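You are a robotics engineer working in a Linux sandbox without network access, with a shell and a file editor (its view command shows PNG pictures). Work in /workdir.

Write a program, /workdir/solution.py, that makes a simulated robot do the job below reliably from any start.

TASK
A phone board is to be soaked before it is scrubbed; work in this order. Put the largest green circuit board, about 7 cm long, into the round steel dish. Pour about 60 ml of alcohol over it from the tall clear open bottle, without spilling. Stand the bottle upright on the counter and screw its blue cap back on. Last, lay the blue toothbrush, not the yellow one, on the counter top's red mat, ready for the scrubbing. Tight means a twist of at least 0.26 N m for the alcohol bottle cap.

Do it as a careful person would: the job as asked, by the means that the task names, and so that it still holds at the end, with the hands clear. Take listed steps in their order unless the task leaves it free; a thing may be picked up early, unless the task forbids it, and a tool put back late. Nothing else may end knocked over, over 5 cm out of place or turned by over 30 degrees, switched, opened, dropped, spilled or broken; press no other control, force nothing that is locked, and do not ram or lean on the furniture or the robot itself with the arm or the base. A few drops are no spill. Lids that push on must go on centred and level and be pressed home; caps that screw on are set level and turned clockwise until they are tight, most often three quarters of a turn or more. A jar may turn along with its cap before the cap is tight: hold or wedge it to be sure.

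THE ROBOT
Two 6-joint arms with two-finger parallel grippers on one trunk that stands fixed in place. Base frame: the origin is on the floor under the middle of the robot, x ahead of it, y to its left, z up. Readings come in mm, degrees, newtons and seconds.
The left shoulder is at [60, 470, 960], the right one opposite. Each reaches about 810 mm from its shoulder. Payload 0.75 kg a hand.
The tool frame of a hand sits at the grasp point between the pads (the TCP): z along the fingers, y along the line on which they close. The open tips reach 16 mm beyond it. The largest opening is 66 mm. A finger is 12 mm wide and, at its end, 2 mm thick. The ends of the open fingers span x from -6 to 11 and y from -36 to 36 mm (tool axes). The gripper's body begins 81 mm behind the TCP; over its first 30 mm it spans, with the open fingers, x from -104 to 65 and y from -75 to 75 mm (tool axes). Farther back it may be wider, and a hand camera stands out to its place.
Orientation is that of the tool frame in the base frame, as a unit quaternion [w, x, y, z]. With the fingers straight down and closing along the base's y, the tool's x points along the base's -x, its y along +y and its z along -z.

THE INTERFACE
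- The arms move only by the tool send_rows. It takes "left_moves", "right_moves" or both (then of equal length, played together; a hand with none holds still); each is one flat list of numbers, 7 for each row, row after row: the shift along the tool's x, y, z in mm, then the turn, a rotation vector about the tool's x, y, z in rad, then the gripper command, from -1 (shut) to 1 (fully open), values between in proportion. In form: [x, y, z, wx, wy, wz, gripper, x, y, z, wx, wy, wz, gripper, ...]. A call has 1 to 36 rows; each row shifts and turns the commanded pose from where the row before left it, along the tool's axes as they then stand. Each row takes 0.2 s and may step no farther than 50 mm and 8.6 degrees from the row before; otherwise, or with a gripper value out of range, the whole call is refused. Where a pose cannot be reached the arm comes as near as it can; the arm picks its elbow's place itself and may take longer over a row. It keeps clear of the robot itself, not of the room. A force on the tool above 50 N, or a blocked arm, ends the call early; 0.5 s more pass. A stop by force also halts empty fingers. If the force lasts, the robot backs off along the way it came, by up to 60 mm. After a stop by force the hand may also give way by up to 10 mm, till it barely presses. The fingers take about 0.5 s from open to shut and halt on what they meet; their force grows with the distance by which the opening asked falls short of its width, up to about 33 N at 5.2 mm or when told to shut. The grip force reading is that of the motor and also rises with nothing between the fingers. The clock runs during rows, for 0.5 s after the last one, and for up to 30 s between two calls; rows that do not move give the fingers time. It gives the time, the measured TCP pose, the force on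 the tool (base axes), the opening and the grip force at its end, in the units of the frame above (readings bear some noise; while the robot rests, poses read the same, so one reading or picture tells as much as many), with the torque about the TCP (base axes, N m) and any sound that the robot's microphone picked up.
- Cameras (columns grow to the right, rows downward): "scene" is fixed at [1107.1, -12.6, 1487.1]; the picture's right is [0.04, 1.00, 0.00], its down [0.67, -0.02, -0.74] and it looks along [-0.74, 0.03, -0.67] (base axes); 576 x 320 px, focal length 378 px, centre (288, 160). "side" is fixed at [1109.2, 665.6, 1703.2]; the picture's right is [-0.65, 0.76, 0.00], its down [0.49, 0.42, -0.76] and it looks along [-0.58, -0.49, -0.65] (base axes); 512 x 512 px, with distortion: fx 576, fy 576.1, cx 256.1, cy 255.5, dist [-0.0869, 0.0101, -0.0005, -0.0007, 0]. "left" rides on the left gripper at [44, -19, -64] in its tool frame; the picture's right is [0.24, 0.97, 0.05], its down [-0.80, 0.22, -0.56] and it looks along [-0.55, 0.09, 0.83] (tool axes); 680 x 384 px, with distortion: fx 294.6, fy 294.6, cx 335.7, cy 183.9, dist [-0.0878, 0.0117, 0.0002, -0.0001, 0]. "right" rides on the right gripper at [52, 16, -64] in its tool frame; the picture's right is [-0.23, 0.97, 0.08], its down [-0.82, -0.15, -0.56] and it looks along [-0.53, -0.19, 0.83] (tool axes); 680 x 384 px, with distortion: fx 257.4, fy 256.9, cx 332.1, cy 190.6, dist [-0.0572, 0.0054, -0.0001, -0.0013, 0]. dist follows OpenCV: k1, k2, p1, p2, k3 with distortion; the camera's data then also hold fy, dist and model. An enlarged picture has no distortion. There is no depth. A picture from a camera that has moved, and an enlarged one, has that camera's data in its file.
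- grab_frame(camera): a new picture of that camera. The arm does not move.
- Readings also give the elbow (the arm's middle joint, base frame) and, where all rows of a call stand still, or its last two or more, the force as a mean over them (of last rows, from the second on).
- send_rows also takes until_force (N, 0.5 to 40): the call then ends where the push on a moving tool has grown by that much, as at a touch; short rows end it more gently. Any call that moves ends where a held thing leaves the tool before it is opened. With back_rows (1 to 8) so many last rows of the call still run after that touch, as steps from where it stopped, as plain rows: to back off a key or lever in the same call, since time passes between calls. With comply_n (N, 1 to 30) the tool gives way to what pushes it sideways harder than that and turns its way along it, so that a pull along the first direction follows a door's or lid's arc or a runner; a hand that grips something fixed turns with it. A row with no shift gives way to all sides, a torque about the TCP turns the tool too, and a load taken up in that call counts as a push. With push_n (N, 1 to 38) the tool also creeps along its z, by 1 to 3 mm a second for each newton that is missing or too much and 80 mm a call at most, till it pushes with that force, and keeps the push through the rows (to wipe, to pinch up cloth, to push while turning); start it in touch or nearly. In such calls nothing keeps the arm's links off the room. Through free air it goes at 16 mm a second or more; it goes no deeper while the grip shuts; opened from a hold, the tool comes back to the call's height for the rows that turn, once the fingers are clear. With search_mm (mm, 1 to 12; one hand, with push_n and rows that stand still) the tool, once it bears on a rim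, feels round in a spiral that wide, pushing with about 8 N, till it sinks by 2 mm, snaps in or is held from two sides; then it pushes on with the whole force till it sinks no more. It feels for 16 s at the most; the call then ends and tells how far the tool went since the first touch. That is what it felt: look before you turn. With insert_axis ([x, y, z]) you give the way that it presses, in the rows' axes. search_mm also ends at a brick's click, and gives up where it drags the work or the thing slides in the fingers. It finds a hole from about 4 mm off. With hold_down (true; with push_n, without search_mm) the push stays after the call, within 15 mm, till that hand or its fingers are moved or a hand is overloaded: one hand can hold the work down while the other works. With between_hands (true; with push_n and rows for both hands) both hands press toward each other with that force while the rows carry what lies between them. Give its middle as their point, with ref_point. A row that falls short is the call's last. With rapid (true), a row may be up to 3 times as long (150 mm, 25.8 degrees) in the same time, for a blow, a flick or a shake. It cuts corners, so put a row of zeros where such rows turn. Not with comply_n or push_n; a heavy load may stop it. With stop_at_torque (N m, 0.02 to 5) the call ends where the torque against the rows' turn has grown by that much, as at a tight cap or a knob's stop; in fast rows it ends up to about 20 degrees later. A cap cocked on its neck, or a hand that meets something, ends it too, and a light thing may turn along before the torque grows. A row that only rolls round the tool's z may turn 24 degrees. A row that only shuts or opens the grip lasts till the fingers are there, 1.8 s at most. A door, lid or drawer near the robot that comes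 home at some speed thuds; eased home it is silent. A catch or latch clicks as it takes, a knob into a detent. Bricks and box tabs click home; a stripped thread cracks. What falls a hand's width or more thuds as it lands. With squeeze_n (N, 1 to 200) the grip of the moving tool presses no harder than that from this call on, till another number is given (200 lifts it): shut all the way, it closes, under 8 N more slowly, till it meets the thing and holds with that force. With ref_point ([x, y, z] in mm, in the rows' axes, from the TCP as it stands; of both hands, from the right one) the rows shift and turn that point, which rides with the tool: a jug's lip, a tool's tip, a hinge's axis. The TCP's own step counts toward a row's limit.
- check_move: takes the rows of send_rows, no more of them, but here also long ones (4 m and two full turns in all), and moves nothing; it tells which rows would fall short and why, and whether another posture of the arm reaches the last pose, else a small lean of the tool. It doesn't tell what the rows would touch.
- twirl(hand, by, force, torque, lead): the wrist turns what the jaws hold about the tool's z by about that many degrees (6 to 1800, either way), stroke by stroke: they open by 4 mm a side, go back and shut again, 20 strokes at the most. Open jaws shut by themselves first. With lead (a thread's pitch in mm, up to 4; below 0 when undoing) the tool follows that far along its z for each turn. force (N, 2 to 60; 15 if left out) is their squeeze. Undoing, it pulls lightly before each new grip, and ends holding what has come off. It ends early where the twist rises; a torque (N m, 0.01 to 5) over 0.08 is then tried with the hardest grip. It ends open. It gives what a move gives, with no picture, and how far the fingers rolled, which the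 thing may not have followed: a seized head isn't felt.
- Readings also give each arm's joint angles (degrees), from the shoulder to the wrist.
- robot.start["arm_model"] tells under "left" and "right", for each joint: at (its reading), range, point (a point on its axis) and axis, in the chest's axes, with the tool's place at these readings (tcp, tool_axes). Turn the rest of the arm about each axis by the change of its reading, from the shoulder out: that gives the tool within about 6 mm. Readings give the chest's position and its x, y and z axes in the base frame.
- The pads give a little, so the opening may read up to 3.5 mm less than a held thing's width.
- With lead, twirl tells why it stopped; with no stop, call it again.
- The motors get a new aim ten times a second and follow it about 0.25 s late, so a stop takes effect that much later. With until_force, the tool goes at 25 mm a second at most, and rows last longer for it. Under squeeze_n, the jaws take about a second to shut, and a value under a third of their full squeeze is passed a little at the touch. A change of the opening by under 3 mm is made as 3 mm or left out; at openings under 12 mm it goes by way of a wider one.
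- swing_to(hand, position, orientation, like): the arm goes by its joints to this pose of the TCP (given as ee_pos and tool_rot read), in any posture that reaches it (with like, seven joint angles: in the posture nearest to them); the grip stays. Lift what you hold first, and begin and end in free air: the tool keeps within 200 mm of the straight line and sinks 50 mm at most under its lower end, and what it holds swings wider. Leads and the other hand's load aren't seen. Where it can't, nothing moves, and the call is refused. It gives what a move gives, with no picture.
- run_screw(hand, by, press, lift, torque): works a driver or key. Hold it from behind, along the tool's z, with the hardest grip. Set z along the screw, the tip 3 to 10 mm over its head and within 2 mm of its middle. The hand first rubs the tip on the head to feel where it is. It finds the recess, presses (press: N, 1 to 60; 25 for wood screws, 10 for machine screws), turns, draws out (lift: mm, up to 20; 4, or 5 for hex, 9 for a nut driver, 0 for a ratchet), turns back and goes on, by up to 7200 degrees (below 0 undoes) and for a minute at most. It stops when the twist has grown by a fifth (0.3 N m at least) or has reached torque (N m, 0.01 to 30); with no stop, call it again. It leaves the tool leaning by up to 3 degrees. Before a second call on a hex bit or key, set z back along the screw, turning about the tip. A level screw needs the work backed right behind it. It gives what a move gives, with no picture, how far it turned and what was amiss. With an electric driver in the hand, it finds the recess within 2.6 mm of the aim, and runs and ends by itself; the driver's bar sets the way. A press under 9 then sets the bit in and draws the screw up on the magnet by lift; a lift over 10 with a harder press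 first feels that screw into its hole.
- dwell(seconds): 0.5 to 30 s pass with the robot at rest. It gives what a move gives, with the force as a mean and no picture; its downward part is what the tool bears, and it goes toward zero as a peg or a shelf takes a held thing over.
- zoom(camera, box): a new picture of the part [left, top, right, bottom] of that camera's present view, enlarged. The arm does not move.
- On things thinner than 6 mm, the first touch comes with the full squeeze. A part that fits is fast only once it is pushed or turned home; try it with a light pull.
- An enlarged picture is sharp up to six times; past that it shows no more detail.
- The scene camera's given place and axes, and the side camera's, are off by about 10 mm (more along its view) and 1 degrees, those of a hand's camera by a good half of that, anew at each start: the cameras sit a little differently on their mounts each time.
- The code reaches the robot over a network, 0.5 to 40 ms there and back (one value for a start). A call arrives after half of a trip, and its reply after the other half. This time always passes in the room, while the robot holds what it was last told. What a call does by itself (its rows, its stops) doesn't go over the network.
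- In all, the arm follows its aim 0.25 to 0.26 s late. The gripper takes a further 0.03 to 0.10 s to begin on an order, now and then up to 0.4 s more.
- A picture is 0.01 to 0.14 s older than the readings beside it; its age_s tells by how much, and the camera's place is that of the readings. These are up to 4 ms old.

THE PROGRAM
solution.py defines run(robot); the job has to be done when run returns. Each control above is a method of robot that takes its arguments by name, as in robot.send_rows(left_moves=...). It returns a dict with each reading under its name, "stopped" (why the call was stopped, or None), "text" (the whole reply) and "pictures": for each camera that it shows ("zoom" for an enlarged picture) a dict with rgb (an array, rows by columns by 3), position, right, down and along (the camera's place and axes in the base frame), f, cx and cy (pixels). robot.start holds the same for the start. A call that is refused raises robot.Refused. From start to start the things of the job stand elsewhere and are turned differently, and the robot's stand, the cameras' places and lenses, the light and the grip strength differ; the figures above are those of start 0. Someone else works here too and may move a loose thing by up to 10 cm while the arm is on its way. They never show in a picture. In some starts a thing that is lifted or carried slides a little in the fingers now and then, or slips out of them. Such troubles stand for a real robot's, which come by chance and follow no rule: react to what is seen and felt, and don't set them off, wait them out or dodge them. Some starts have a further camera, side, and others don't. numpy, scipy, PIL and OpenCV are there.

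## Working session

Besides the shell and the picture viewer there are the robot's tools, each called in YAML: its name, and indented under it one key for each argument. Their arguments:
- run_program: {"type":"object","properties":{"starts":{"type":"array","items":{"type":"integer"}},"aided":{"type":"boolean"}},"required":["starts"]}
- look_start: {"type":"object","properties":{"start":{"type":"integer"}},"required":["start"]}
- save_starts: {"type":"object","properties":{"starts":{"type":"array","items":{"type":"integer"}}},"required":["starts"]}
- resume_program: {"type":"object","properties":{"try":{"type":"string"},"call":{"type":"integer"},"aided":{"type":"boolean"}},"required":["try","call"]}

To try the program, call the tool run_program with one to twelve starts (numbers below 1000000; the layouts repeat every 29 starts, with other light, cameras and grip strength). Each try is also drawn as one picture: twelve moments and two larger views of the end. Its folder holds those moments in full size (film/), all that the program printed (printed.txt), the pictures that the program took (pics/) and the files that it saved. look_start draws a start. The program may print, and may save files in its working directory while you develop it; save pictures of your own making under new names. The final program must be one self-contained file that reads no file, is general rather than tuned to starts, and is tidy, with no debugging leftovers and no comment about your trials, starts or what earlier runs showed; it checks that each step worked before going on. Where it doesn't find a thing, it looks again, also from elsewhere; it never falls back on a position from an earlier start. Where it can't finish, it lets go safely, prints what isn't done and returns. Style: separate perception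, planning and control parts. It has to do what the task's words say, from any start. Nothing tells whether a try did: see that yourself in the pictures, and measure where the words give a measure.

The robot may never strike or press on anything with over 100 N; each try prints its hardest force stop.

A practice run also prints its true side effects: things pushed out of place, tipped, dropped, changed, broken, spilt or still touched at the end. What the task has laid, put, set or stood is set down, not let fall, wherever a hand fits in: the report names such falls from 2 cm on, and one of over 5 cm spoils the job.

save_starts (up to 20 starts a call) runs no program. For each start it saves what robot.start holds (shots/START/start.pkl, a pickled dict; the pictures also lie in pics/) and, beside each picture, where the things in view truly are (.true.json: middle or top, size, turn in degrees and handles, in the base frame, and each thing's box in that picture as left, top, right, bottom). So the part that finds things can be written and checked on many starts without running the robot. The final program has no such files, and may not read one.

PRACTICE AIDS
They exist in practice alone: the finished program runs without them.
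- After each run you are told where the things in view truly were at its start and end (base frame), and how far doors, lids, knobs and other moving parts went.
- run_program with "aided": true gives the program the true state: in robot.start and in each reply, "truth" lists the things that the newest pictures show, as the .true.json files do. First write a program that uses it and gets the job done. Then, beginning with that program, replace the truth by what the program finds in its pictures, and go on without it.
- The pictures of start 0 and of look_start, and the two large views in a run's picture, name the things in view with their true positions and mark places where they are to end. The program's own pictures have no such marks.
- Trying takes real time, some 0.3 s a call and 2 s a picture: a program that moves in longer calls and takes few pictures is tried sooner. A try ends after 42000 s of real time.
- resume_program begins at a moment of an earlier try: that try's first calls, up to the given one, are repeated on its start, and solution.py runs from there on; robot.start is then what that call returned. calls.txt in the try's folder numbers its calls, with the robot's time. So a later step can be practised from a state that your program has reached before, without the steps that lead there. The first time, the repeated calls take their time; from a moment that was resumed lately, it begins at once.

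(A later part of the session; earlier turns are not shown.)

run_program:
  starts: [21,0]
  aided: true

```text
start 21: the program ran to its end; ended at 422 s after 210 calls; force stops 0; side effects: none; picture: runs/017_start21/film.png
truly, at the start (base frame, mm): donor board middle [410.0, 194.0, 776.0], turned 96.0 degrees; steel wash dish middle [454.0, 71.0, 796.0], turned 65.0 degrees; alcohol bottle middle [317.0, -79.0, 848.0], turned 29.0 degrees; repair counter top [623.0, 127.0, 775.0], turned 90.0 degrees; old toothbrush middle [400.0, -235.0, 782.0], turned -93.0 degrees; red heat mat top [573.0, -116.0, 776.0], turned 90.0 degrees; alcohol bottle cap middle [347.0, -180.0, 782.0], turned 83.0 degrees; dispenser dish middle [593.0, -347.0, 873.0], slid to -0.0 (shut 0.0, open 5.0); alcohol dispenser middle [593.0, -347.0, 819.0], turned 120.0 degrees; flux tub lid middle [627.0, -269.0, 804.0], turned 75.0 degrees; flux tub middle [627.0, -269.0, 790.0], turned 75.0 degrees; toothbrush middle [634.0, -117.0, 784.0], turned 91.0 degrees; hot-air station plug middle [588.0, -433.0, 807.0], turned 90.0 degrees; cross screwdriver middle [621.0, 34.0, 831.0], turned 90.0 degrees; black glue cap middle [542.0, 124.0, 787.0], turned -90.0 degrees; black glue tube middle [542.0, 79.0, 782.0], turned -90.0 degrees
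truly, at the end (base frame, mm): donor board middle [455.0, 71.0, 780.0], turned 101.0 degrees; steel wash dish middle [454.0, 71.0, 796.0], turned 65.0 degrees; alcohol bottle middle [339.0, -57.0, 848.0], turned 22.0 degrees; repair counter top [623.0, 127.0, 775.0], turned 90.0 degrees; old toothbrush middle [575.0, -118.0, 784.0], turned -88.0 degrees; red heat mat top [565.0, -119.0, 776.0], turned 89.0 degrees; dispenser dish middle [593.0, -347.0, 873.0], slid to -0.0 (shut 0.0, open 5.0); cell charger plug middle [577.0, 385.0, 807.0], turned 90.0 degrees; hot-air station plug middle [588.0, -433.0, 807.0], turned 90.0 degrees; UV lamp plug middle [576.0, 473.0, 807.0], turned 90.0 degrees; sponge middle [512.0, -537.0, 791.0]; alcohol dispenser middle [593.0, -347.0, 819.0], turned 120.0 degrees; screen warmer plug middle [577.0, 296.0, 807.0], turned 90.0 degrees; flux tub lid middle [627.0, -269.0, 804.0], turned 75.0 degrees; alcohol bottle cap middle [535.0, -161.0, 791.0], turned -16.0 degrees; cell charger cord middle [652.0, 397.0, 795.0]
truly, parts that move: dispenser dish slides from 0 (shut) to 5 (open) mm: -0 at the start, -0 to -0 on the way, -0 at the end

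start 0: the program ran to its end; ended at 370 s after 205 calls; force stops 0; side effects: none; picture: runs/017_start0/film.png
truly, at the start (base frame, mm): donor board middle [444.0, 333.0, 784.0], turned -119.0 degrees; steel wash dish middle [511.0, -4.0, 803.0], turned 31.0 degrees; alcohol bottle middle [395.0, -82.0, 856.0], turned 21.0 degrees; repair counter top [699.0, 156.0, 782.0], turned 94.0 degrees; old toothbrush middle [413.0, -293.0, 789.0], turned -108.0 degrees; red heat mat top [659.0, -93.0, 784.0], turned 96.0 degrees; alcohol bottle cap middle [436.0, -152.0, 790.0], turned 58.0 degrees; dispenser dish middle [697.0, -317.0, 881.0], slid to -0.0 (shut 0.0, open 5.0)
truly, at the end (base frame, mm): donor board middle [499.0, 7.0, 788.0], turned -56.0 degrees; steel wash dish middle [502.0, 7.0, 803.0], turned 33.0 degrees; alcohol bottle middle [417.0, -50.0, 856.0], turned 2.0 degrees; repair counter top [699.0, 156.0, 782.0], turned 94.0 degrees; old toothbrush middle [413.0, -293.0, 789.0], turned -108.0 degrees; red heat mat top [659.0, -93.0, 784.0], turned 96.0 degrees; alcohol bottle cap middle [417.0, -51.0, 929.0], turned -51.0 degrees; black glue tube middle [621.0, 104.0, 789.0], turned -86.0 degrees; black glue cap middle [618.0, 144.0, 794.0], turned -86.0 degrees; clear glue tube middle [656.0, 106.0, 789.0], turned -86.0 degrees; clear glue cap middle [653.0, 146.0, 794.0], turned -86.0 degrees; cross screwdriver middle [702.0, 66.0, 831.0], turned 94.0 degrees; star screwdriver middle [703.0, 89.0, 831.0], turned 94.0 degrees; tripoint screwdriver middle [702.0, 109.0, 831.0], turned 94.0 degrees; screwdriver block middle [701.0, 98.0, 801.0], turned 94.0 degrees; hex screwdriver middle [698.0, 127.0, 831.0], turned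 94.0 degrees
truly, parts that move: dispenser dish slides from 0 (shut) to 5 (open) mm: -0 at the start, -0 to -0 on the way, -0 at the end; earpiece drawer slides from 0 (shut) to 90 (open) mm: -0 at the start, -0 to -0 on the way, -0 at the end; motor drawer slides from 0 (shut) to 90 (open) mm: 0 at the start, 0 to 0 on the way, 0 at the end; ringer drawer slides from 0 (shut) to 90 (open) mm: 0 at the start, 0 to 0 on the way, 0 at the end; shield drawer slides from 0 (shut) to 90 (open) mm: 0 at the start, 0 to 0 on the way, 0 at the end; sim tray drawer slides from 0 (shut) to 90 (open) mm: 0 at the start, 0 to 0 on the way, 0 at the end
put_board_in_dish the left arm stopped: stopped in row 3 (left hand): the held thing left the tool; the comm
screw_cap_on the right arm doesn't reach
on.py", line 987, in pick
    tool = self.scene.things[name] @ grasp
           ~~~~~~~~~~~~~~~~~^^^^^^
KeyError: 'cap'
```

```bash
cd /workdir && for s in 21 0; do tail -n +8 runs/017_start$s/notes.txt | grep -vE '^  | touch [024] '; done
```

```text
52 91.3 step put_board_in_dish 
56 111.7 confirm board 0.95 0.91 [-0.5 -0.   0.7] 1.21
59 114.8 confirm board 0.87 1.00 [0.1 0.  0.1] 0.32
62 119.5 creep [0.5] [-0.5 -0.2  0. ] 0.28
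66 125.0 hold board 31.60 [ 6.9  0.6 17.6]
69 130.1 confirm dish inf 0.96 [-0.8  0.1  2. ] 0.00
72 134.7 creep [0.7] [-0.6 -0.2 -0.6] 0.16
79 143.6 in dish V79
80 147.2 step pour 
80 147.2 standing  
82 150.0 level V82 [316.8 -79.5 771.5]
84 154.2 level V84 [316.8 -79.5 771.5]
87 160.2 confirm bottle inf 0.91 [-0.7  1.1  2.7] 0.00
89 161.7 confirm bottle inf 0.84 [ 0.1 -0.1  0.5] 0.00
92 166.4 creep [1.4] [ 0.5 -0.9 -1.9] 0.28
93 168.3 hold bottle 53.60 [57.4  0.3 19.4]
94 168.3 fingers bottle 0.87 [ 0.5  0.2 -0.6] [-0.1  1.   0.3]
96 173.3 fingers bottle 0.93 [-0.  -0.1  0.1] [-0. -0.  0.]
98 177.3 confirm dish inf 1.00 [ 0.6 -0.3 -0.4] 0.00
99 177.3 fingers bottle 0.97 [ 1.1 -0.7  0.6] [ 0.1 -0.5 -0.2]
99 177.3 level V99 [498.3 -11.  784. ]
99 177.3 pour   
101 181.6 fingers bottle 0.65 [3.8 0.7 4.2] [ 0.  -3.  -0.1]
101 181.6 confirm dish inf 1.00 [-0.  -0.4 -1.9] 0.00
101 181.6 tilted V101
102 181.6 fingers bottle 0.93 [ 0.   0.2 -0. ] [-0.1  0.   0.2]
103 181.6 confirm dish inf 0.00 [0. 0. 0.] 0.00
105 186.0 fingers bottle 0.96 [ 0.6 -0.5  0.8] [ 0.1 -0.5 -0.3]
105 186.0 level V105 [498.4 -11.9 785.9]
105 186.0 step stand_bottle 
107 190.0 fingers bottle 0.93 [ 0.   0.2 -0.1] [ 0.   0.  -0.1]
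107 190.0 stand 7.20
111 198.8 creep [0.2] [ 0.   0.2 -0.3] 0.27
117 206.6 confirm bottle inf 0.85 [1.4 1.1 2.7] 0.00
117 206.6 step screw_cap_on 
121 217.5 confirm bottle inf 0.93 [-0.5 -3.2  0.3] 0.00
123 219.1 confirm bottle inf 0.96 [0.3 0.3 0.3] 0.00
126 223.8 creep [1.4] [-1.3  0.4 -0.3] 0.17
127 225.9 hold bottle 52.80 [70.2  0.3  8. ]
130 229.9 confirm cap inf 1.00 [ 0.9  1.9 -3.1] 0.00
133 233.3 confirm cap inf 1.00 [-0.1 -0.   1.1] 0.00
140 244.0 creep [1.1, 1.2, 0.8] [0.1 0.8 0.4] 0.17
141 247.2 hold cap 28.40 [ 0.3 -2.8 19.2]
143 249.1 fingers cap 0.58 [ 0.1 -0.4 -0.5] [-0.   0.8  0. ]
145 252.5 neck 0.42 [338.1 -57.6 922.7] [-0.1 -0.4 57. ]
148 257.1 creep [0.7] [-0.7  0.1 -0.2] 0.19
149 257.1 neck 0.38 [337.7 -57.9 922.9] [ 0.3 -0.4 57. ]
154 264.8 creep [0.9, 0.7] [-0.6 -0.3 -0.4] 0.21
158 270.1 touch 6 [ 0.  -0.2 -4.5] 9.10
159 271.4 touch 8 [ 0.6  0.3 -4.7] 11.80
161 336.0 twirl the force on the tool changed by as much as was asked; the commanded pose is now the measured one | t: 336.0 / stopped: the force on the tool changed by as much as was asked; the commanded pose is now the measured one / fingers rolled: 202.0 / strokes: 4 [ 1.1 -3.4 -3.5]
164 339.9 capped V164
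169 354.6 step lay_brush_on_mat 
172 358.7 confirm brush -0.00 0.00 [14. 14.  0.] 8.00
176 364.7 locate brush 2 0.82 1.00 [ 357.1 -312.1  772. ] -91.19
178 369.3 confirm brush 0.77 0.86 [ 1.2  6.  -5.4] 0.46
181 373.6 confirm brush -0.02 0.67 [ -1.8 -14.    7.9] 1.48
185 379.9 locate brush 2 0.81 1.00 [ 356.9 -312.1  772. ] -91.29
188 386.4 creep [0.8] [-0.6  0.2 -1. ] 0.26
192 392.3 hold brush 14.50 [-37.8  -1.4  16.5]
199 405.6 creep [4.0, 0.5] [-0.2  0.3  0.6] 0.28
205 412.6 confirm brush -0.00 0.76 [ -3.2 -14.    0.2] 1.35
209 418.1 locate brush 2 0.75 0.98 [ 573.9 -119.4  775.4] -87.49
52 91.2 step put_board_in_dish 
56 112.0 confirm board 0.87 0.93 [ 0.2 -0.1  0.2] 1.13
59 115.1 confirm board 0.84 0.97 [-0.1  0.   0.1] 0.57
62 119.8 creep [1.0] [-0.1 -0.8 -1.2] 0.36
67 126.4 TROUBLE the left arm stopped: stopped in row 3 (left hand): the held thing left the tool; the commanded pose is now the measured one
78 141.5 confirm board 0.37 0.73 [-5.4 14.7 -1.5] 176.66
82 148.4 locate board 2 0.87 0.88 [447.1 365.4 783.4] -118.50
84 153.0 confirm board 0.86 0.95 [ 0.3 -0.1 -0.1] 0.46
87 156.7 confirm board 0.83 0.97 [-0.1  0.  -0.1] 0.30
90 161.4 creep [1.0] [0.1 1.  0. ] 0.13
95 168.1 hold board 31.70 [ 0.1 -1.4 19.4]
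98 175.3 confirm dish inf 0.58 [0.9 0.2 0.1] 0.00
101 179.9 creep [1.2] [ 0.   1.2 -0. ] 0.15
105 185.6 touch 6 [-0.7  2.  -9.6] 2.80
106 186.9 touch 8 [ -0.1   1.5 -10.3] 3.90
110 191.4 in dish V110
111 195.4 step pour 
111 195.4 standing  
113 198.4 level V113 [395.4 -80.5 782.9]
115 201.4 level V115 [395.4 -80.5 782.9]
118 209.3 confirm bottle inf 0.95 [0.6 2.  1.3] 0.00
120 210.9 confirm bottle inf 0.88 [-0.4 -0.3  0.4] 0.00
123 215.5 creep [0.7] [-0.6  0.2  0.5] 0.35
124 217.4 hold bottle 53.40 [60.2  0.2 19.8]
125 217.4 fingers bottle 0.82 [ 0.7 -0.2 -1.4] [-0.   0.6  0.1]
127 220.6 fingers bottle 0.83 [0.  0.2 0. ] [-0.  -0.2  0. ]
129 223.8 confirm dish inf 0.50 [4.  6.5 0.1] 0.00
133 228.7 locate dish 2 0.46 1.00 [501.8   8.1 781.1] 0.00
134 228.7 fingers bottle 0.25 [ 0.1  0.  -0.1] [-0.   0.8  0. ]
134 228.7 level V134 [416.8  -1.7 795.9]
134 228.7 pour   
136 233.2 fingers bottle 0.00 [0. 0. 0.] [0. 0. 0.]
136 233.2 confirm dish inf 1.00 [-0.  -0.3 -0.3] 0.00
136 233.2 tilted V136
137 233.2 fingers bottle 0.79 [ 0.1 -0.  -0. ] [-0.  0.  0.]
138 233.2 confirm dish inf 0.00 [0. 0. 0.] 0.00
140 237.8 fingers bottle 0.12 [ 0.8 -0.   1.9] [-0.   2.4  0. ]
140 237.8 level V140 [417.6  -1.5 796.3]
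140 237.8 step stand_bottle 
142 242.4 fingers bottle 0.84 [3.  0.2 1. ] [ 0.1  2.  -0.5]
142 242.4 stand 51.91
146 249.8 creep [0.7] [0.5 0.2 1. ] 0.08
152 257.4 confirm bottle inf 0.95 [1.5 1.2 1. ] 0.00
152 257.4 step screw_cap_on 
156 269.1 confirm bottle inf 0.79 [-0.2 -1.9  0.4] 0.00
158 270.7 confirm bottle inf 0.78 [-0.3 -0.  -0.2] 0.00
161 275.3 creep [1.1] [-0.8 -0.7  0.3] 0.39
162 277.2 hold bottle 53.40 [71.1  0.9  7.7]
165 281.5 confirm cap inf 1.00 [ 1.4  2.  -6.1] 0.00
168 285.0 confirm cap inf 1.00 [-0.1 -0.3  2.5] 0.00
171 289.6 creep [0.5] [-0.  -0.5  0.1] 0.12
172 292.3 hold cap 28.30 [-0.7 -0.2 19.2]
174 294.2 fingers cap 1.00 [ 0.1 -0.6 -0.5] [-0.1 -0.8 -0. ]
176 297.6 neck 0.42 [408.9 -44.7 932.1] [-0.  -0.1 57. ]
179 302.3 creep [0.6] [0.4 0.1 0.7] 0.19
180 302.3 neck 0.36 [408.7 -44.8 932.1] [-0.  -0.1 57. ]
191 319.0 creep [3.9, 1.0, 1.6, 1.7, 0.3] [ 0.3 -0.1  0.3] 0.08
196 351.9 twirl the arm has no room for the strokes | t: 351.9 / fingers rolled: 153.0 / strokes: 5 / stopped: the arm has no room for the strokes [ -0.9  -5.9 -22. ]
197 353.2 TROUBLE the right arm doesn't reach
Traceback (most recent call last):
KeyError: 'cap'
```

```bash
cd /workdir && wc -l src/*.py dev/*.py && cat src/10_base.py src/20_view.py
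```

```text
   230 src/10_base.py
   199 src/20_view.py
   270 src/30_detect.py
   397 src/50_plan.py
   221 src/60_control.py
   302 src/70_job.py
    80 dev/ba0.py
    64 dev/ba1.py
     9 dev/common.py
    41 dev/design.py
    41 dev/e1.py
    13 dev/e2.py
    28 dev/e3.py
     9 dev/e4.py
    23 dev/e5.py
    17 dev/e6.py
     7 dev/ed.py
    14 dev/fing.py
    30 dev/fing2.py
    56 dev/fit0.py
    24 dev/fr.py
    17 dev/fr2.py
    42 dev/hook.py
    60 dev/lib0.py
    44 dev/lv.py
     7 dev/mkscene.py
    15 dev/mont.py
    13 dev/p1.py
    29 dev/p10.py
     4 dev/p11.py
     2 dev/p2.py
    13 dev/p3.py
    14 dev/p4.py
    10 dev/p5.py
    17 dev/p6.py
    11 dev/p7.py
    12 dev/p8.py
    11 dev/p9.py
    23 dev/plat.py
    12 dev/res.py
    11 dev/sv.py
    18 dev/t1.py
     9 dev/t2.py
    12 dev/t3.py
    17 dev/t4.py
    35 dev/t5.py
    10 dev/tr.py
     8 dev/vol.py
     9 dev/x1.py
  2560 total
"""Soak a phone board: board into the dish, alcohol over it, cap on, brush on the mat.

The file has five parts: arm models, perception, planning, control and the job itself.
Lengths are in mm, angles in degrees and poses are 4 x 4 matrices in the base frame.
"""
import itertools
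from dataclasses import dataclass, field, replace
from functools import cached_property, lru_cache

import cv2
import numpy as np
from scipy import ndimage, sparse
from scipy.optimize import brentq, least_squares
from scipy.sparse.csgraph import connected_components
from scipy.spatial import cKDTree
from scipy.spatial.transform import Rotation

HANDS = ("left", "right")
UP = np.array([0.0, 0.0, 1.0])


class Trouble(Exception):
    """A step could not be done."""


# ======================================================================================
# Geometry and arm models
# ======================================================================================

def rot(axis, degrees):
    """Rotation about the x, y or z axis."""
    c, s = np.cos(np.radians(degrees)), np.sin(np.radians(degrees))
    if axis == "x":
        return np.array([[1, 0, 0], [0, c, -s], [0, s, c]])
    if axis == "y":
        return np.array([[c, 0, s], [0, 1, 0], [-s, 0, c]])
    return np.array([[c, -s, 0], [s, c, 0], [0, 0, 1]])


def from_rotvec(degrees):
    return cv2.Rodrigues(np.radians(np.asarray(degrees, float)))[0]


def to_rotvec(matrix):
    return Rotation.from_matrix(matrix).as_rotvec(degrees=True)


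def pose(turn=None, place=(0, 0, 0)):
    result = np.eye(4)
    if turn is not None:
        result[:3, :3] = turn
    result[:3, 3] = place
    return result


def inverse(frame):
    return pose(frame[:3, :3].T, -frame[:3, :3].T @ frame[:3, 3])


def apply(frame, points):
    return np.asarray(points, float) @ frame[:3, :3].T + frame[:3, 3]


def shifted(frame, shift):
    return pose(frame[:3, :3], frame[:3, 3] + shift)


def norm(vectors):
    return np.linalg.norm(vectors, axis=-1)


def unit(vectors):
    return vectors / np.maximum(norm(vectors), 1e-9)[..., None]


def heading(vector):
    return np.degrees(np.arctan2(vector[1], vector[0]))


def wrap(degrees):
    return (degrees + 180) % 360 - 180


def apart(a, b):
    """Distance and angle between two poses."""
    return norm(a[:3, 3] - b[:3, 3]), norm(to_rotvec(a[:3, :3] @ b[:3, :3].T))


def between(a, b, mm, degrees):
    """Evenly spaced poses after a, up to and including b."""
    distance, angle = apart(a, b)
    count = int(max(distance / mm, angle / degrees)) + 1
    turn = to_rotvec(b[:3, :3] @ a[:3, :3].T)
    return [pose(from_rotvec(turn * f) @ a[:3, :3], a[:3, 3] + f * (b[:3, 3] - a[:3, 3]))
            for f in np.arange(1, count + 1) / count]


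class ArmModel:
    """Kinematics of one arm. With errors of zero it gives the pose as the motors read it.

    The errors are: joint offsets (6), joint sag per N m (4), the camera's shift and turn
    on its bracket (6), the shoulder's shift (3) and tilt (2), and link lengths (2).
    """

    ERROR_SIZES = np.r_[1, 0.6, 0.6, 3, 3, 3, 0.04, 0.12, 0.15, 0.15, 4, 4, 7, 0.4, 0.4, 0.4,
                        1.5, 1.5, 1.5, 0.1, 0.1, 0.7, 0.7]
    MOVING = [0, 1, 3, 4, 5, 6]
    TOOL_AXES = rot("y", 90)

    def __init__(self, start, hand, errors=None):
        model = start["arm_model"][hand]
        points = np.array(model["point"])[self.MOVING]
        upper = points[2] - points[1]
        errors = np.zeros(len(self.ERROR_SIZES)) if errors is None else errors
        self.mirror = np.sign(model["axis"][0][2])
        self.limits = np.array(model["range"])[self.MOVING]
        self.crank = np.degrees(np.arccos(unit(upper)[2])) - model["at"][1]
        self.upper = norm(upper) + errors[21]
        self.fore = norm(points[4] - points[2]) + errors[22]
        self.hand = norm(model["tcp"] - points[4])
        self.shoulder = points[1] + np.round(start["chest position"]) + errors[16:19]
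        self.tilt = from_rotvec([*errors[19:21], 0])
        self.offset = errors[:6]
        self.sag = np.r_[0, errors[6:10], 0]
        tool = pose(Rotation.from_matrix(np.transpose(model["tool_axes"])).as_matrix(),
                    model["tcp"] + np.round(start["chest position"]))
        self.mount = (inverse(tool) @ picture_pose(start["pictures"][hand])
                      @ pose(from_rotvec(errors[13:16]), errors[10:13]))

    def torques(self, q, load=0.0):
        """Gravity's torque on each joint in N m, with a load in N at the TCP."""
        upper, fore = np.sin(np.radians([q[1] + self.crank, q[1] + q[2]]))
        wrist = rot("y", q[1] + q[2] - 90) @ rot("x", self.mirror * q[3])
        hand = np.cross(wrist @ rot("y", q[4])[:, 0], -(0.75 + 0.2 * load) * UP)
        elbow = hand[1] + (3.8 + 0.3 * load) * fore
        return np.array([0, elbow + (6.1 + 0.3 * load) * upper, elbow,
                         self.mirror * hand @ wrist[:, 0], hand @ wrist[:, 1], 0])

    def _drift(self, q):
        """How far each joint truly stands from its reading."""
        return self.offset + self.sag * self.torques(q)

    def links(self, q):
        """Elbow, wrist and tool pose at joint readings q."""
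        q = q + self._drift(q)
        plane = self.tilt @ rot("z", self.mirror * q[0])
        elbow = self.shoulder + self.upper * plane @ rot("y", q[1] + self.crank)[:, 2]
        fore = plane @ rot("y", q[1] + q[2] - 90)
        wrist = elbow + self.fore * fore[:, 0]
        turn = (fore @ rot("x", self.mirror * q[3]) @ rot("y", q[4])
                @ rot("x", self.mirror * q[5]) @ self.TOOL_AXES)
        return elbow, wrist, pose(turn, wrist + self.hand * turn[:, 2])

    def tool(self, q):
        return self.links(q)[2]

    def camera(self, q):
        return self.tool(q) @ self.mount

    def postures(self, tool):
        """The joint readings (two wrist postures) that put the tool at this pose."""
        wrist = self.tilt.T @ (tool[:3, 3] - self.hand * tool[:3, 2] - self.shoulder)
        reach = norm(wrist)
        if not 100 < reach < self.upper + self.fore:
            return []
        a, b = self.upper, self.fore
        bend = np.degrees(np.arccos((reach ** 2 - a * a - b * b) / (2 * a * b)))
        lean = np.degrees(np.arccos(wrist[2] / reach)
                          - np.arccos((a * a + reach ** 2 - b * b) / (2 * a * reach)))
        fore = self.tilt @ rot("z", heading(wrist)) @ rot("y", lean + bend - 90)
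        rest = fore.T @ tool[:3, :3] @ self.TOOL_AXES.T
        found = []
        for sign in (1, -1):
            roll = heading([-sign * rest[2, 0], sign * rest[1, 0]])
            pitch = sign * np.degrees(np.arccos(np.clip(rest[0, 0], -1, 1)))
            twist = heading([sign * rest[0, 2], sign * rest[0, 1]])
            q = np.array([self.mirror * heading(wrist), lean - self.crank, bend + self.crank,
                          self.mirror * roll, pitch, self.mirror * twist])
            found.append(q - self._drift(q - self.offset))
        return found

    def slack(self, q):
        """Degrees left to the nearest joint limit; a nearly straight elbow counts as one."""
        return min(np.min(q - self.limits[:, 0]), np.min(self.limits[:, 1] - q), q[2] - 26)

    def solve(self, tool, near):
        """The allowed posture for this pose that is nearest to another, or None."""
        allowed = [q for q in self.postures(tool) if self.slack(q) > 2]
        return min(allowed, key=lambda q: np.abs(q - near).sum(), default=None)


def picture_pose(picture):
    axes = np.transpose([picture["right"], picture["down"], picture["along"]])
    return pose(Rotation.from_matrix(axes).as_matrix(), picture["position"])


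def pointing(azimuth, dip, roll=0.0):
    """Tool orientation: fingers toward an azimuth, dipped below level, rolled about z."""
    return rot("z", azimuth) @ rot("y", 90 + dip) @ rot("z", roll)


def circle(radius, z, count=48):
    angles = np.linspace(0, 2 * np.pi, count, endpoint=False)
    return np.c_[radius * np.cos(angles), radius * np.sin(angles), np.full(count, z)]


def box(xs, ys, zs):
    return np.array(list(itertools.product(xs, ys, zs)), float)


def wire(corners, step):
    """Points along the twelve edges of a box or wedge, at most a step apart."""
    edges = [(corners[i], corners[i | bit]) for i in range(8) for bit in (1, 2, 4) if not i & bit]
    return np.vstack([np.linspace(a, b, int(norm(b - a) / step) + 2) for a, b in edges])


def finger_parts(gap):
    """The two wedge-shaped fingers in the tool frame."""
    wedge = np.vstack([box((-3, 9), (0, 2.5), [16]), box((-25, 31), (0, 28), [-35])])
    return [(wedge + [0, gap / 2, 0]) * [1, side, 1] for side in (1, -1)]


def body_parts(gap, camera):
    """Finger roots, rail, motor, bracket and camera of a hand, as boxes in the tool frame."""
    root = box((-22, 28), (gap / 2, gap / 2 + 30), (-73, -35))
    return [root, root * [1, -1, 1], box((-28, 28), (-78, 78), (-97, -73)),
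            box((-38, 30), (-32, 32), (-200, -97)), box((-106, -35), (-25, 25), (-138, -93)),
            box((-10, 17), (-13, 13), (-26, -2)) + camera]


# ======================================================================================
# Perception: pictures and self-calibration
# ======================================================================================

class View:
    """A picture with the pose of its camera."""

    def __init__(self, picture, frame, hand=None, q=None, gap=0.0):
        self.rgb = picture["rgb"]
        self.size = np.array(self.rgb.shape[1::-1])
        self.focal = np.array([picture["f"], picture.get("fy", picture["f"])])
        self.centre = np.array([picture["cx"], picture["cy"]]) - 0.5
        self.dist = np.array(picture.get("dist", np.zeros(5)), float)
        self.frame = frame
        self.hand, self.q, self.gap = hand, q, gap
        self.blockers = []

    @property
    def eye(self):
        return self.frame[:3, 3]

    def project(self, points):
        """Pixels of base-frame points; far outside the picture for those out of sight."""
        local = (np.asarray(points, float) - self.eye) @ self.frame[:3, :3]
        depth = np.maximum(local[..., 2], 1e-3)
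        x, y = local[..., 0] / depth, local[..., 1] / depth
        k1, k2, p1, p2, k3 = self.dist[:5]
        r2 = np.minimum(x * x + y * y, 6)
        radial = 1 + r2 * (k1 + r2 * (k2 + r2 * k3))
        bent = np.stack([x * radial + 2 * p1 * x * y + p2 * (r2 + 2 * x * x),
                         y * radial + 2 * p2 * x * y + p1 * (r2 + 2 * y * y)], -1)
        return np.where(r2[..., None] < 6, bent * self.focal + self.centre, -1e4)

    def slopes(self, pixels):
        """Undistorted (x / z, y / z) of pixels."""
        matrix = np.r_[np.c_[np.diag(self.focal), self.centre], [[0, 0, 1]]]
        pixels = np.asarray(pixels, float)
        flat = cv2.undistortPointsIter(pixels.reshape(-1, 1, 2), matrix, self.dist, None, None,
                                       (cv2.TERM_CRITERIA_COUNT, 12, 0))
        return flat.reshape(pixels.shape)

    @cached_property
    def hidden(self):
        """Mask of the pixels that the blockers (hands and what they hold) cover."""
        mask = np.zeros(self.rgb.shape[:2], np.uint8)
        for points in self.blockers:
            pixels = self.project(points)
            pixels = pixels[pixels[:, 0] > -1e4].astype(np.int32)
            if len(pixels) > 2:
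                cv2.fillConvexPoly(mask, cv2.convexHull(pixels), 1)
        reach = 2 * int(0.018 * self.focal[0]) + 1
        return cv2.dilate(mask, np.ones((reach, reach), np.uint8)) > 0

    @cached_property
    def cues(self):
        """Pictures of single qualities, free of colour cast and exposure; NaN where hidden."""
        logs = np.log(cv2.GaussianBlur(self.rgb.astype(np.float32), (0, 0), 0.6) + 10)
        shown = logs[~self.hidden][::7]
        greys = shown[(np.ptp(shown, axis=1) < 0.35) & (shown.max(1) < np.log(262))]
        if len(greys) > 50:
            light = greys.mean(1)
            logs -= np.median(greys[light > np.percentile(light, 90) - 0.35], axis=0)
        r, g, b = logs.transpose(2, 0, 1)
        dark = -logs.mean(2)
        smooth = cv2.GaussianBlur(dark, (0, 0), 0.7 * np.sqrt(self.focal[0] / 280))
        slope = np.hypot(*np.gradient(smooth)) * np.sqrt(self.focal[0] / 280)
        cues = {"dark": dark, "blueness": np.minimum(b - r, 2 * (b - g)),
                "red": ramp(r - g - 0.7 * np.maximum(g - b, 0), 0.25, 0.4),
                "edge": ramp(slope, 0.015, 0.05)}
        cues["blue"] = ramp(cues["blueness"], 0.1, 0.4)
        colour = np.ptp(logs, axis=2)
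        cues["cover"] = np.max([ramp(dark, 0.3, 0.5), ramp(colour, 0.12, 0.2), cues["edge"]], 0)
        cues["circuit"] = cues["cover"] * ramp(g - np.maximum(r, b), -0.3, -0.15)
        return {name: np.where(self.hidden, np.nan, cue).astype(np.float32)
                for name, cue in cues.items()}

    def sample(self, cue, pixels):
        """A cue's values at a grid of pixels; NaN where nothing is seen."""
        return cv2.remap(self.cues[cue], pixels.astype(np.float32), None, cv2.INTER_LINEAR,
                         borderValue=np.nan)


def ramp(values, low, high):
    return np.clip((values - low) / (high - low), 0, 1)


def match_features(views):
    """Features seen in several views, as (view index, feature index, slopes) arrays."""
    sift = cv2.SIFT_create(1500, contrastThreshold=0.012, enable_precise_upscale=True)
    slopes, codes = [], []
    for view in views:
        keys, code = sift.detectAndCompute(cv2.cvtColor(view.rgb, cv2.COLOR_RGB2GRAY), None)
        slopes.append(view.slopes([key.pt for key in keys]) if keys else np.zeros((0, 2)))
        codes.append(np.sqrt(code / code.sum(1, keepdims=True)) if keys else None)
    first = np.cumsum([0] + [len(s) for s in slopes])
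    links = [np.zeros((0, 2), int)]
    for i, j in itertools.combinations(range(len(views)), 2):
        if min(len(slopes[i]), len(slopes[j])) < 15:
            continue
        distance = 2 - 2 * codes[i] @ codes[j].T
        best = distance.argmin(1)
        two = np.partition(distance, 1, axis=1)
        a = np.flatnonzero((two[:, 0] < 0.62 * two[:, 1])
                           & (distance.argmin(0)[best] == np.arange(len(best))))
        b = best[a]
        across = unit(np.cross(views[j].eye - views[i].eye,
                               np.c_[slopes[i][a], np.ones(len(a))] @ views[i].frame[:3, :3].T))
        other = unit(np.c_[slopes[j][b], np.ones(len(b))] @ views[j].frame[:3, :3].T)
        likely = np.abs((across * other).sum(1)) < 0.2
        likely &= norm(slopes[i][a] - slopes[j][b]) > 0.01
        a, b = a[likely], b[likely]
        if len(a) < 15:
            continue
        _, good = cv2.findEssentialMat(slopes[i][a], slopes[j][b], np.eye(3), cv2.USAC_ACCURATE,
                                       0.999, 0.003)
        if good is not None and good.sum() >= 14:
            links.append(np.c_[a + first[i], b + first[j]][good[:, 0] > 0])
    links = np.vstack(links)
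    graph = sparse.coo_matrix((np.ones(len(links)), links.T), shape=(first[-1],) * 2)
    track = connected_components(graph, directed=False)[1]
    owner = np.repeat(np.arange(len(views)), np.diff(first))
    count = np.bincount(track)
    distinct = np.bincount(np.unique(np.c_[track, owner], axis=0)[:, 0])
    keep = ((count >= 2) & (count == distinct))[track]
    return owner[keep], np.unique(track[keep], return_inverse=True)[1], np.vstack(slopes)[keep]


def sum_by(index, values):
    total = np.zeros((index.max() + 1,) + values.shape[1:])
    np.add.at(total, index, values)
    return total


def triangulate(frames, track, slopes):
    """Where the sight lines of each track meet; frames holds one camera pose a sighting."""
    rays = unit(np.einsum("nij,nj->ni", frames[:, :3, :3], np.c_[slopes, np.ones(len(slopes))]))
    across = np.eye(3) - rays[:, :, None] * rays[:, None]
    eyes = frames[:, :3, 3]
    pull = np.einsum("nij,nj->ni", across, eyes) + 1e-4 * (eyes + 500 * rays)
    return np.linalg.solve(sum_by(track, across + 1e-4 * np.eye(3)),
                           sum_by(track, pull)[..., None])[..., 0]


def calibrate(start, views):
    """Find both arms' errors by bundle adjustment of their cameras' pictures.

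    Returns the true arm models, the well-fixed feature points and the median miss in pixels.
    """
    owner, track, slopes = match_features(views)
    if len(owner) < 300:
        raise Trouble("the hand cameras see too little to calibrate the arms")
    sizes = ArmModel.ERROR_SIZES
    side = np.array([HANDS.index(view.hand) for view in views])

    def cameras(errors):
        models = [ArmModel(start, hand, e) for hand, e in zip(HANDS, errors)]
        return np.array([models[s].camera(view.q) for s, view in zip(side, views)])

    errors = np.zeros((2, len(sizes)))
    frames = cameras(errors)
    effect = np.zeros((len(views), 6, 2, len(sizes)))
    for k, step in enumerate(0.01 * np.eye(len(sizes))):
        moved = cameras(errors + step)
        turn = np.radians(to_rotvec(moved[:, :3, :3] @ frames[:, :3, :3].transpose(0, 2, 1)))
        effect[np.arange(len(views)), :, side, k] = 100 * np.c_[(moved - frames)[:, :3, 3], turn]
    effect = effect.reshape(len(views), 6, -1)[owner]
    prior = np.diag(np.tile(sizes ** -2.0, 2))
    focal = np.array([view.focal[0] for view in views])[owner, None]

    for tolerance in np.maximum(30 * 0.72 ** np.arange(22), 0.6):
        if tolerance > 1.5:
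            points = triangulate(frames[owner], track, slopes)
        back = frames[owner, :3, :3].transpose(0, 2, 1)
        sight = points[track] - frames[owner, :3, 3]
        local = np.einsum("nij,nj->ni", back, sight)
        depth = np.maximum(local[:, 2:], 60)
        miss = (local[:, :2] / depth - slopes) * focal
        weight = (local[:, 2] > 60) / (1 + (norm(miss) / tolerance) ** 2) / tolerance ** 2
        by_point = (focal / depth)[..., None] * (
            back[:, :2] - (local[:, :2] / depth)[..., None] * back[:, 2:])
        by_error = np.concatenate([-by_point, np.cross(by_point, sight[:, None])], 2) @ effect
        point_t = weight[:, None, None] * by_point.transpose(0, 2, 1)
        error_t = weight[:, None, None] * by_error.transpose(0, 2, 1)
        spread = np.linalg.inv(sum_by(track, point_t @ by_point) + 1e-6 * np.eye(3))
        pull = sum_by(track, point_t @ miss[..., None])
        mixed = sum_by(track, error_t @ by_point)
        normal = (np.tensordot(error_t, by_error, ([0, 2], [0, 1]))
                  - np.tensordot(mixed @ spread, mixed, ([0, 2], [0, 2])))
        slope = (error_t @ miss[..., None]).sum(0) - (mixed @ spread @ pull).sum(0)
        step = -np.linalg.solve(normal + prior, slope + prior @ errors.reshape(-1, 1))
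        errors += step.reshape(2, -1)
        points -= np.clip(spread @ (pull + mixed.transpose(0, 2, 1) @ step), -60, 60)[..., 0]
        frames = cameras(errors)

    sure = (np.bincount(track, norm(miss) < 1) >= 3) & (np.einsum("nii->n", spread) < 25)
    models = {hand: ArmModel(start, hand, e) for hand, e in zip(HANDS, errors)}
    return models, points[sure], float(np.median(norm(miss))), errors, np.sqrt(np.diag(np.linalg.inv(normal+prior)))
```

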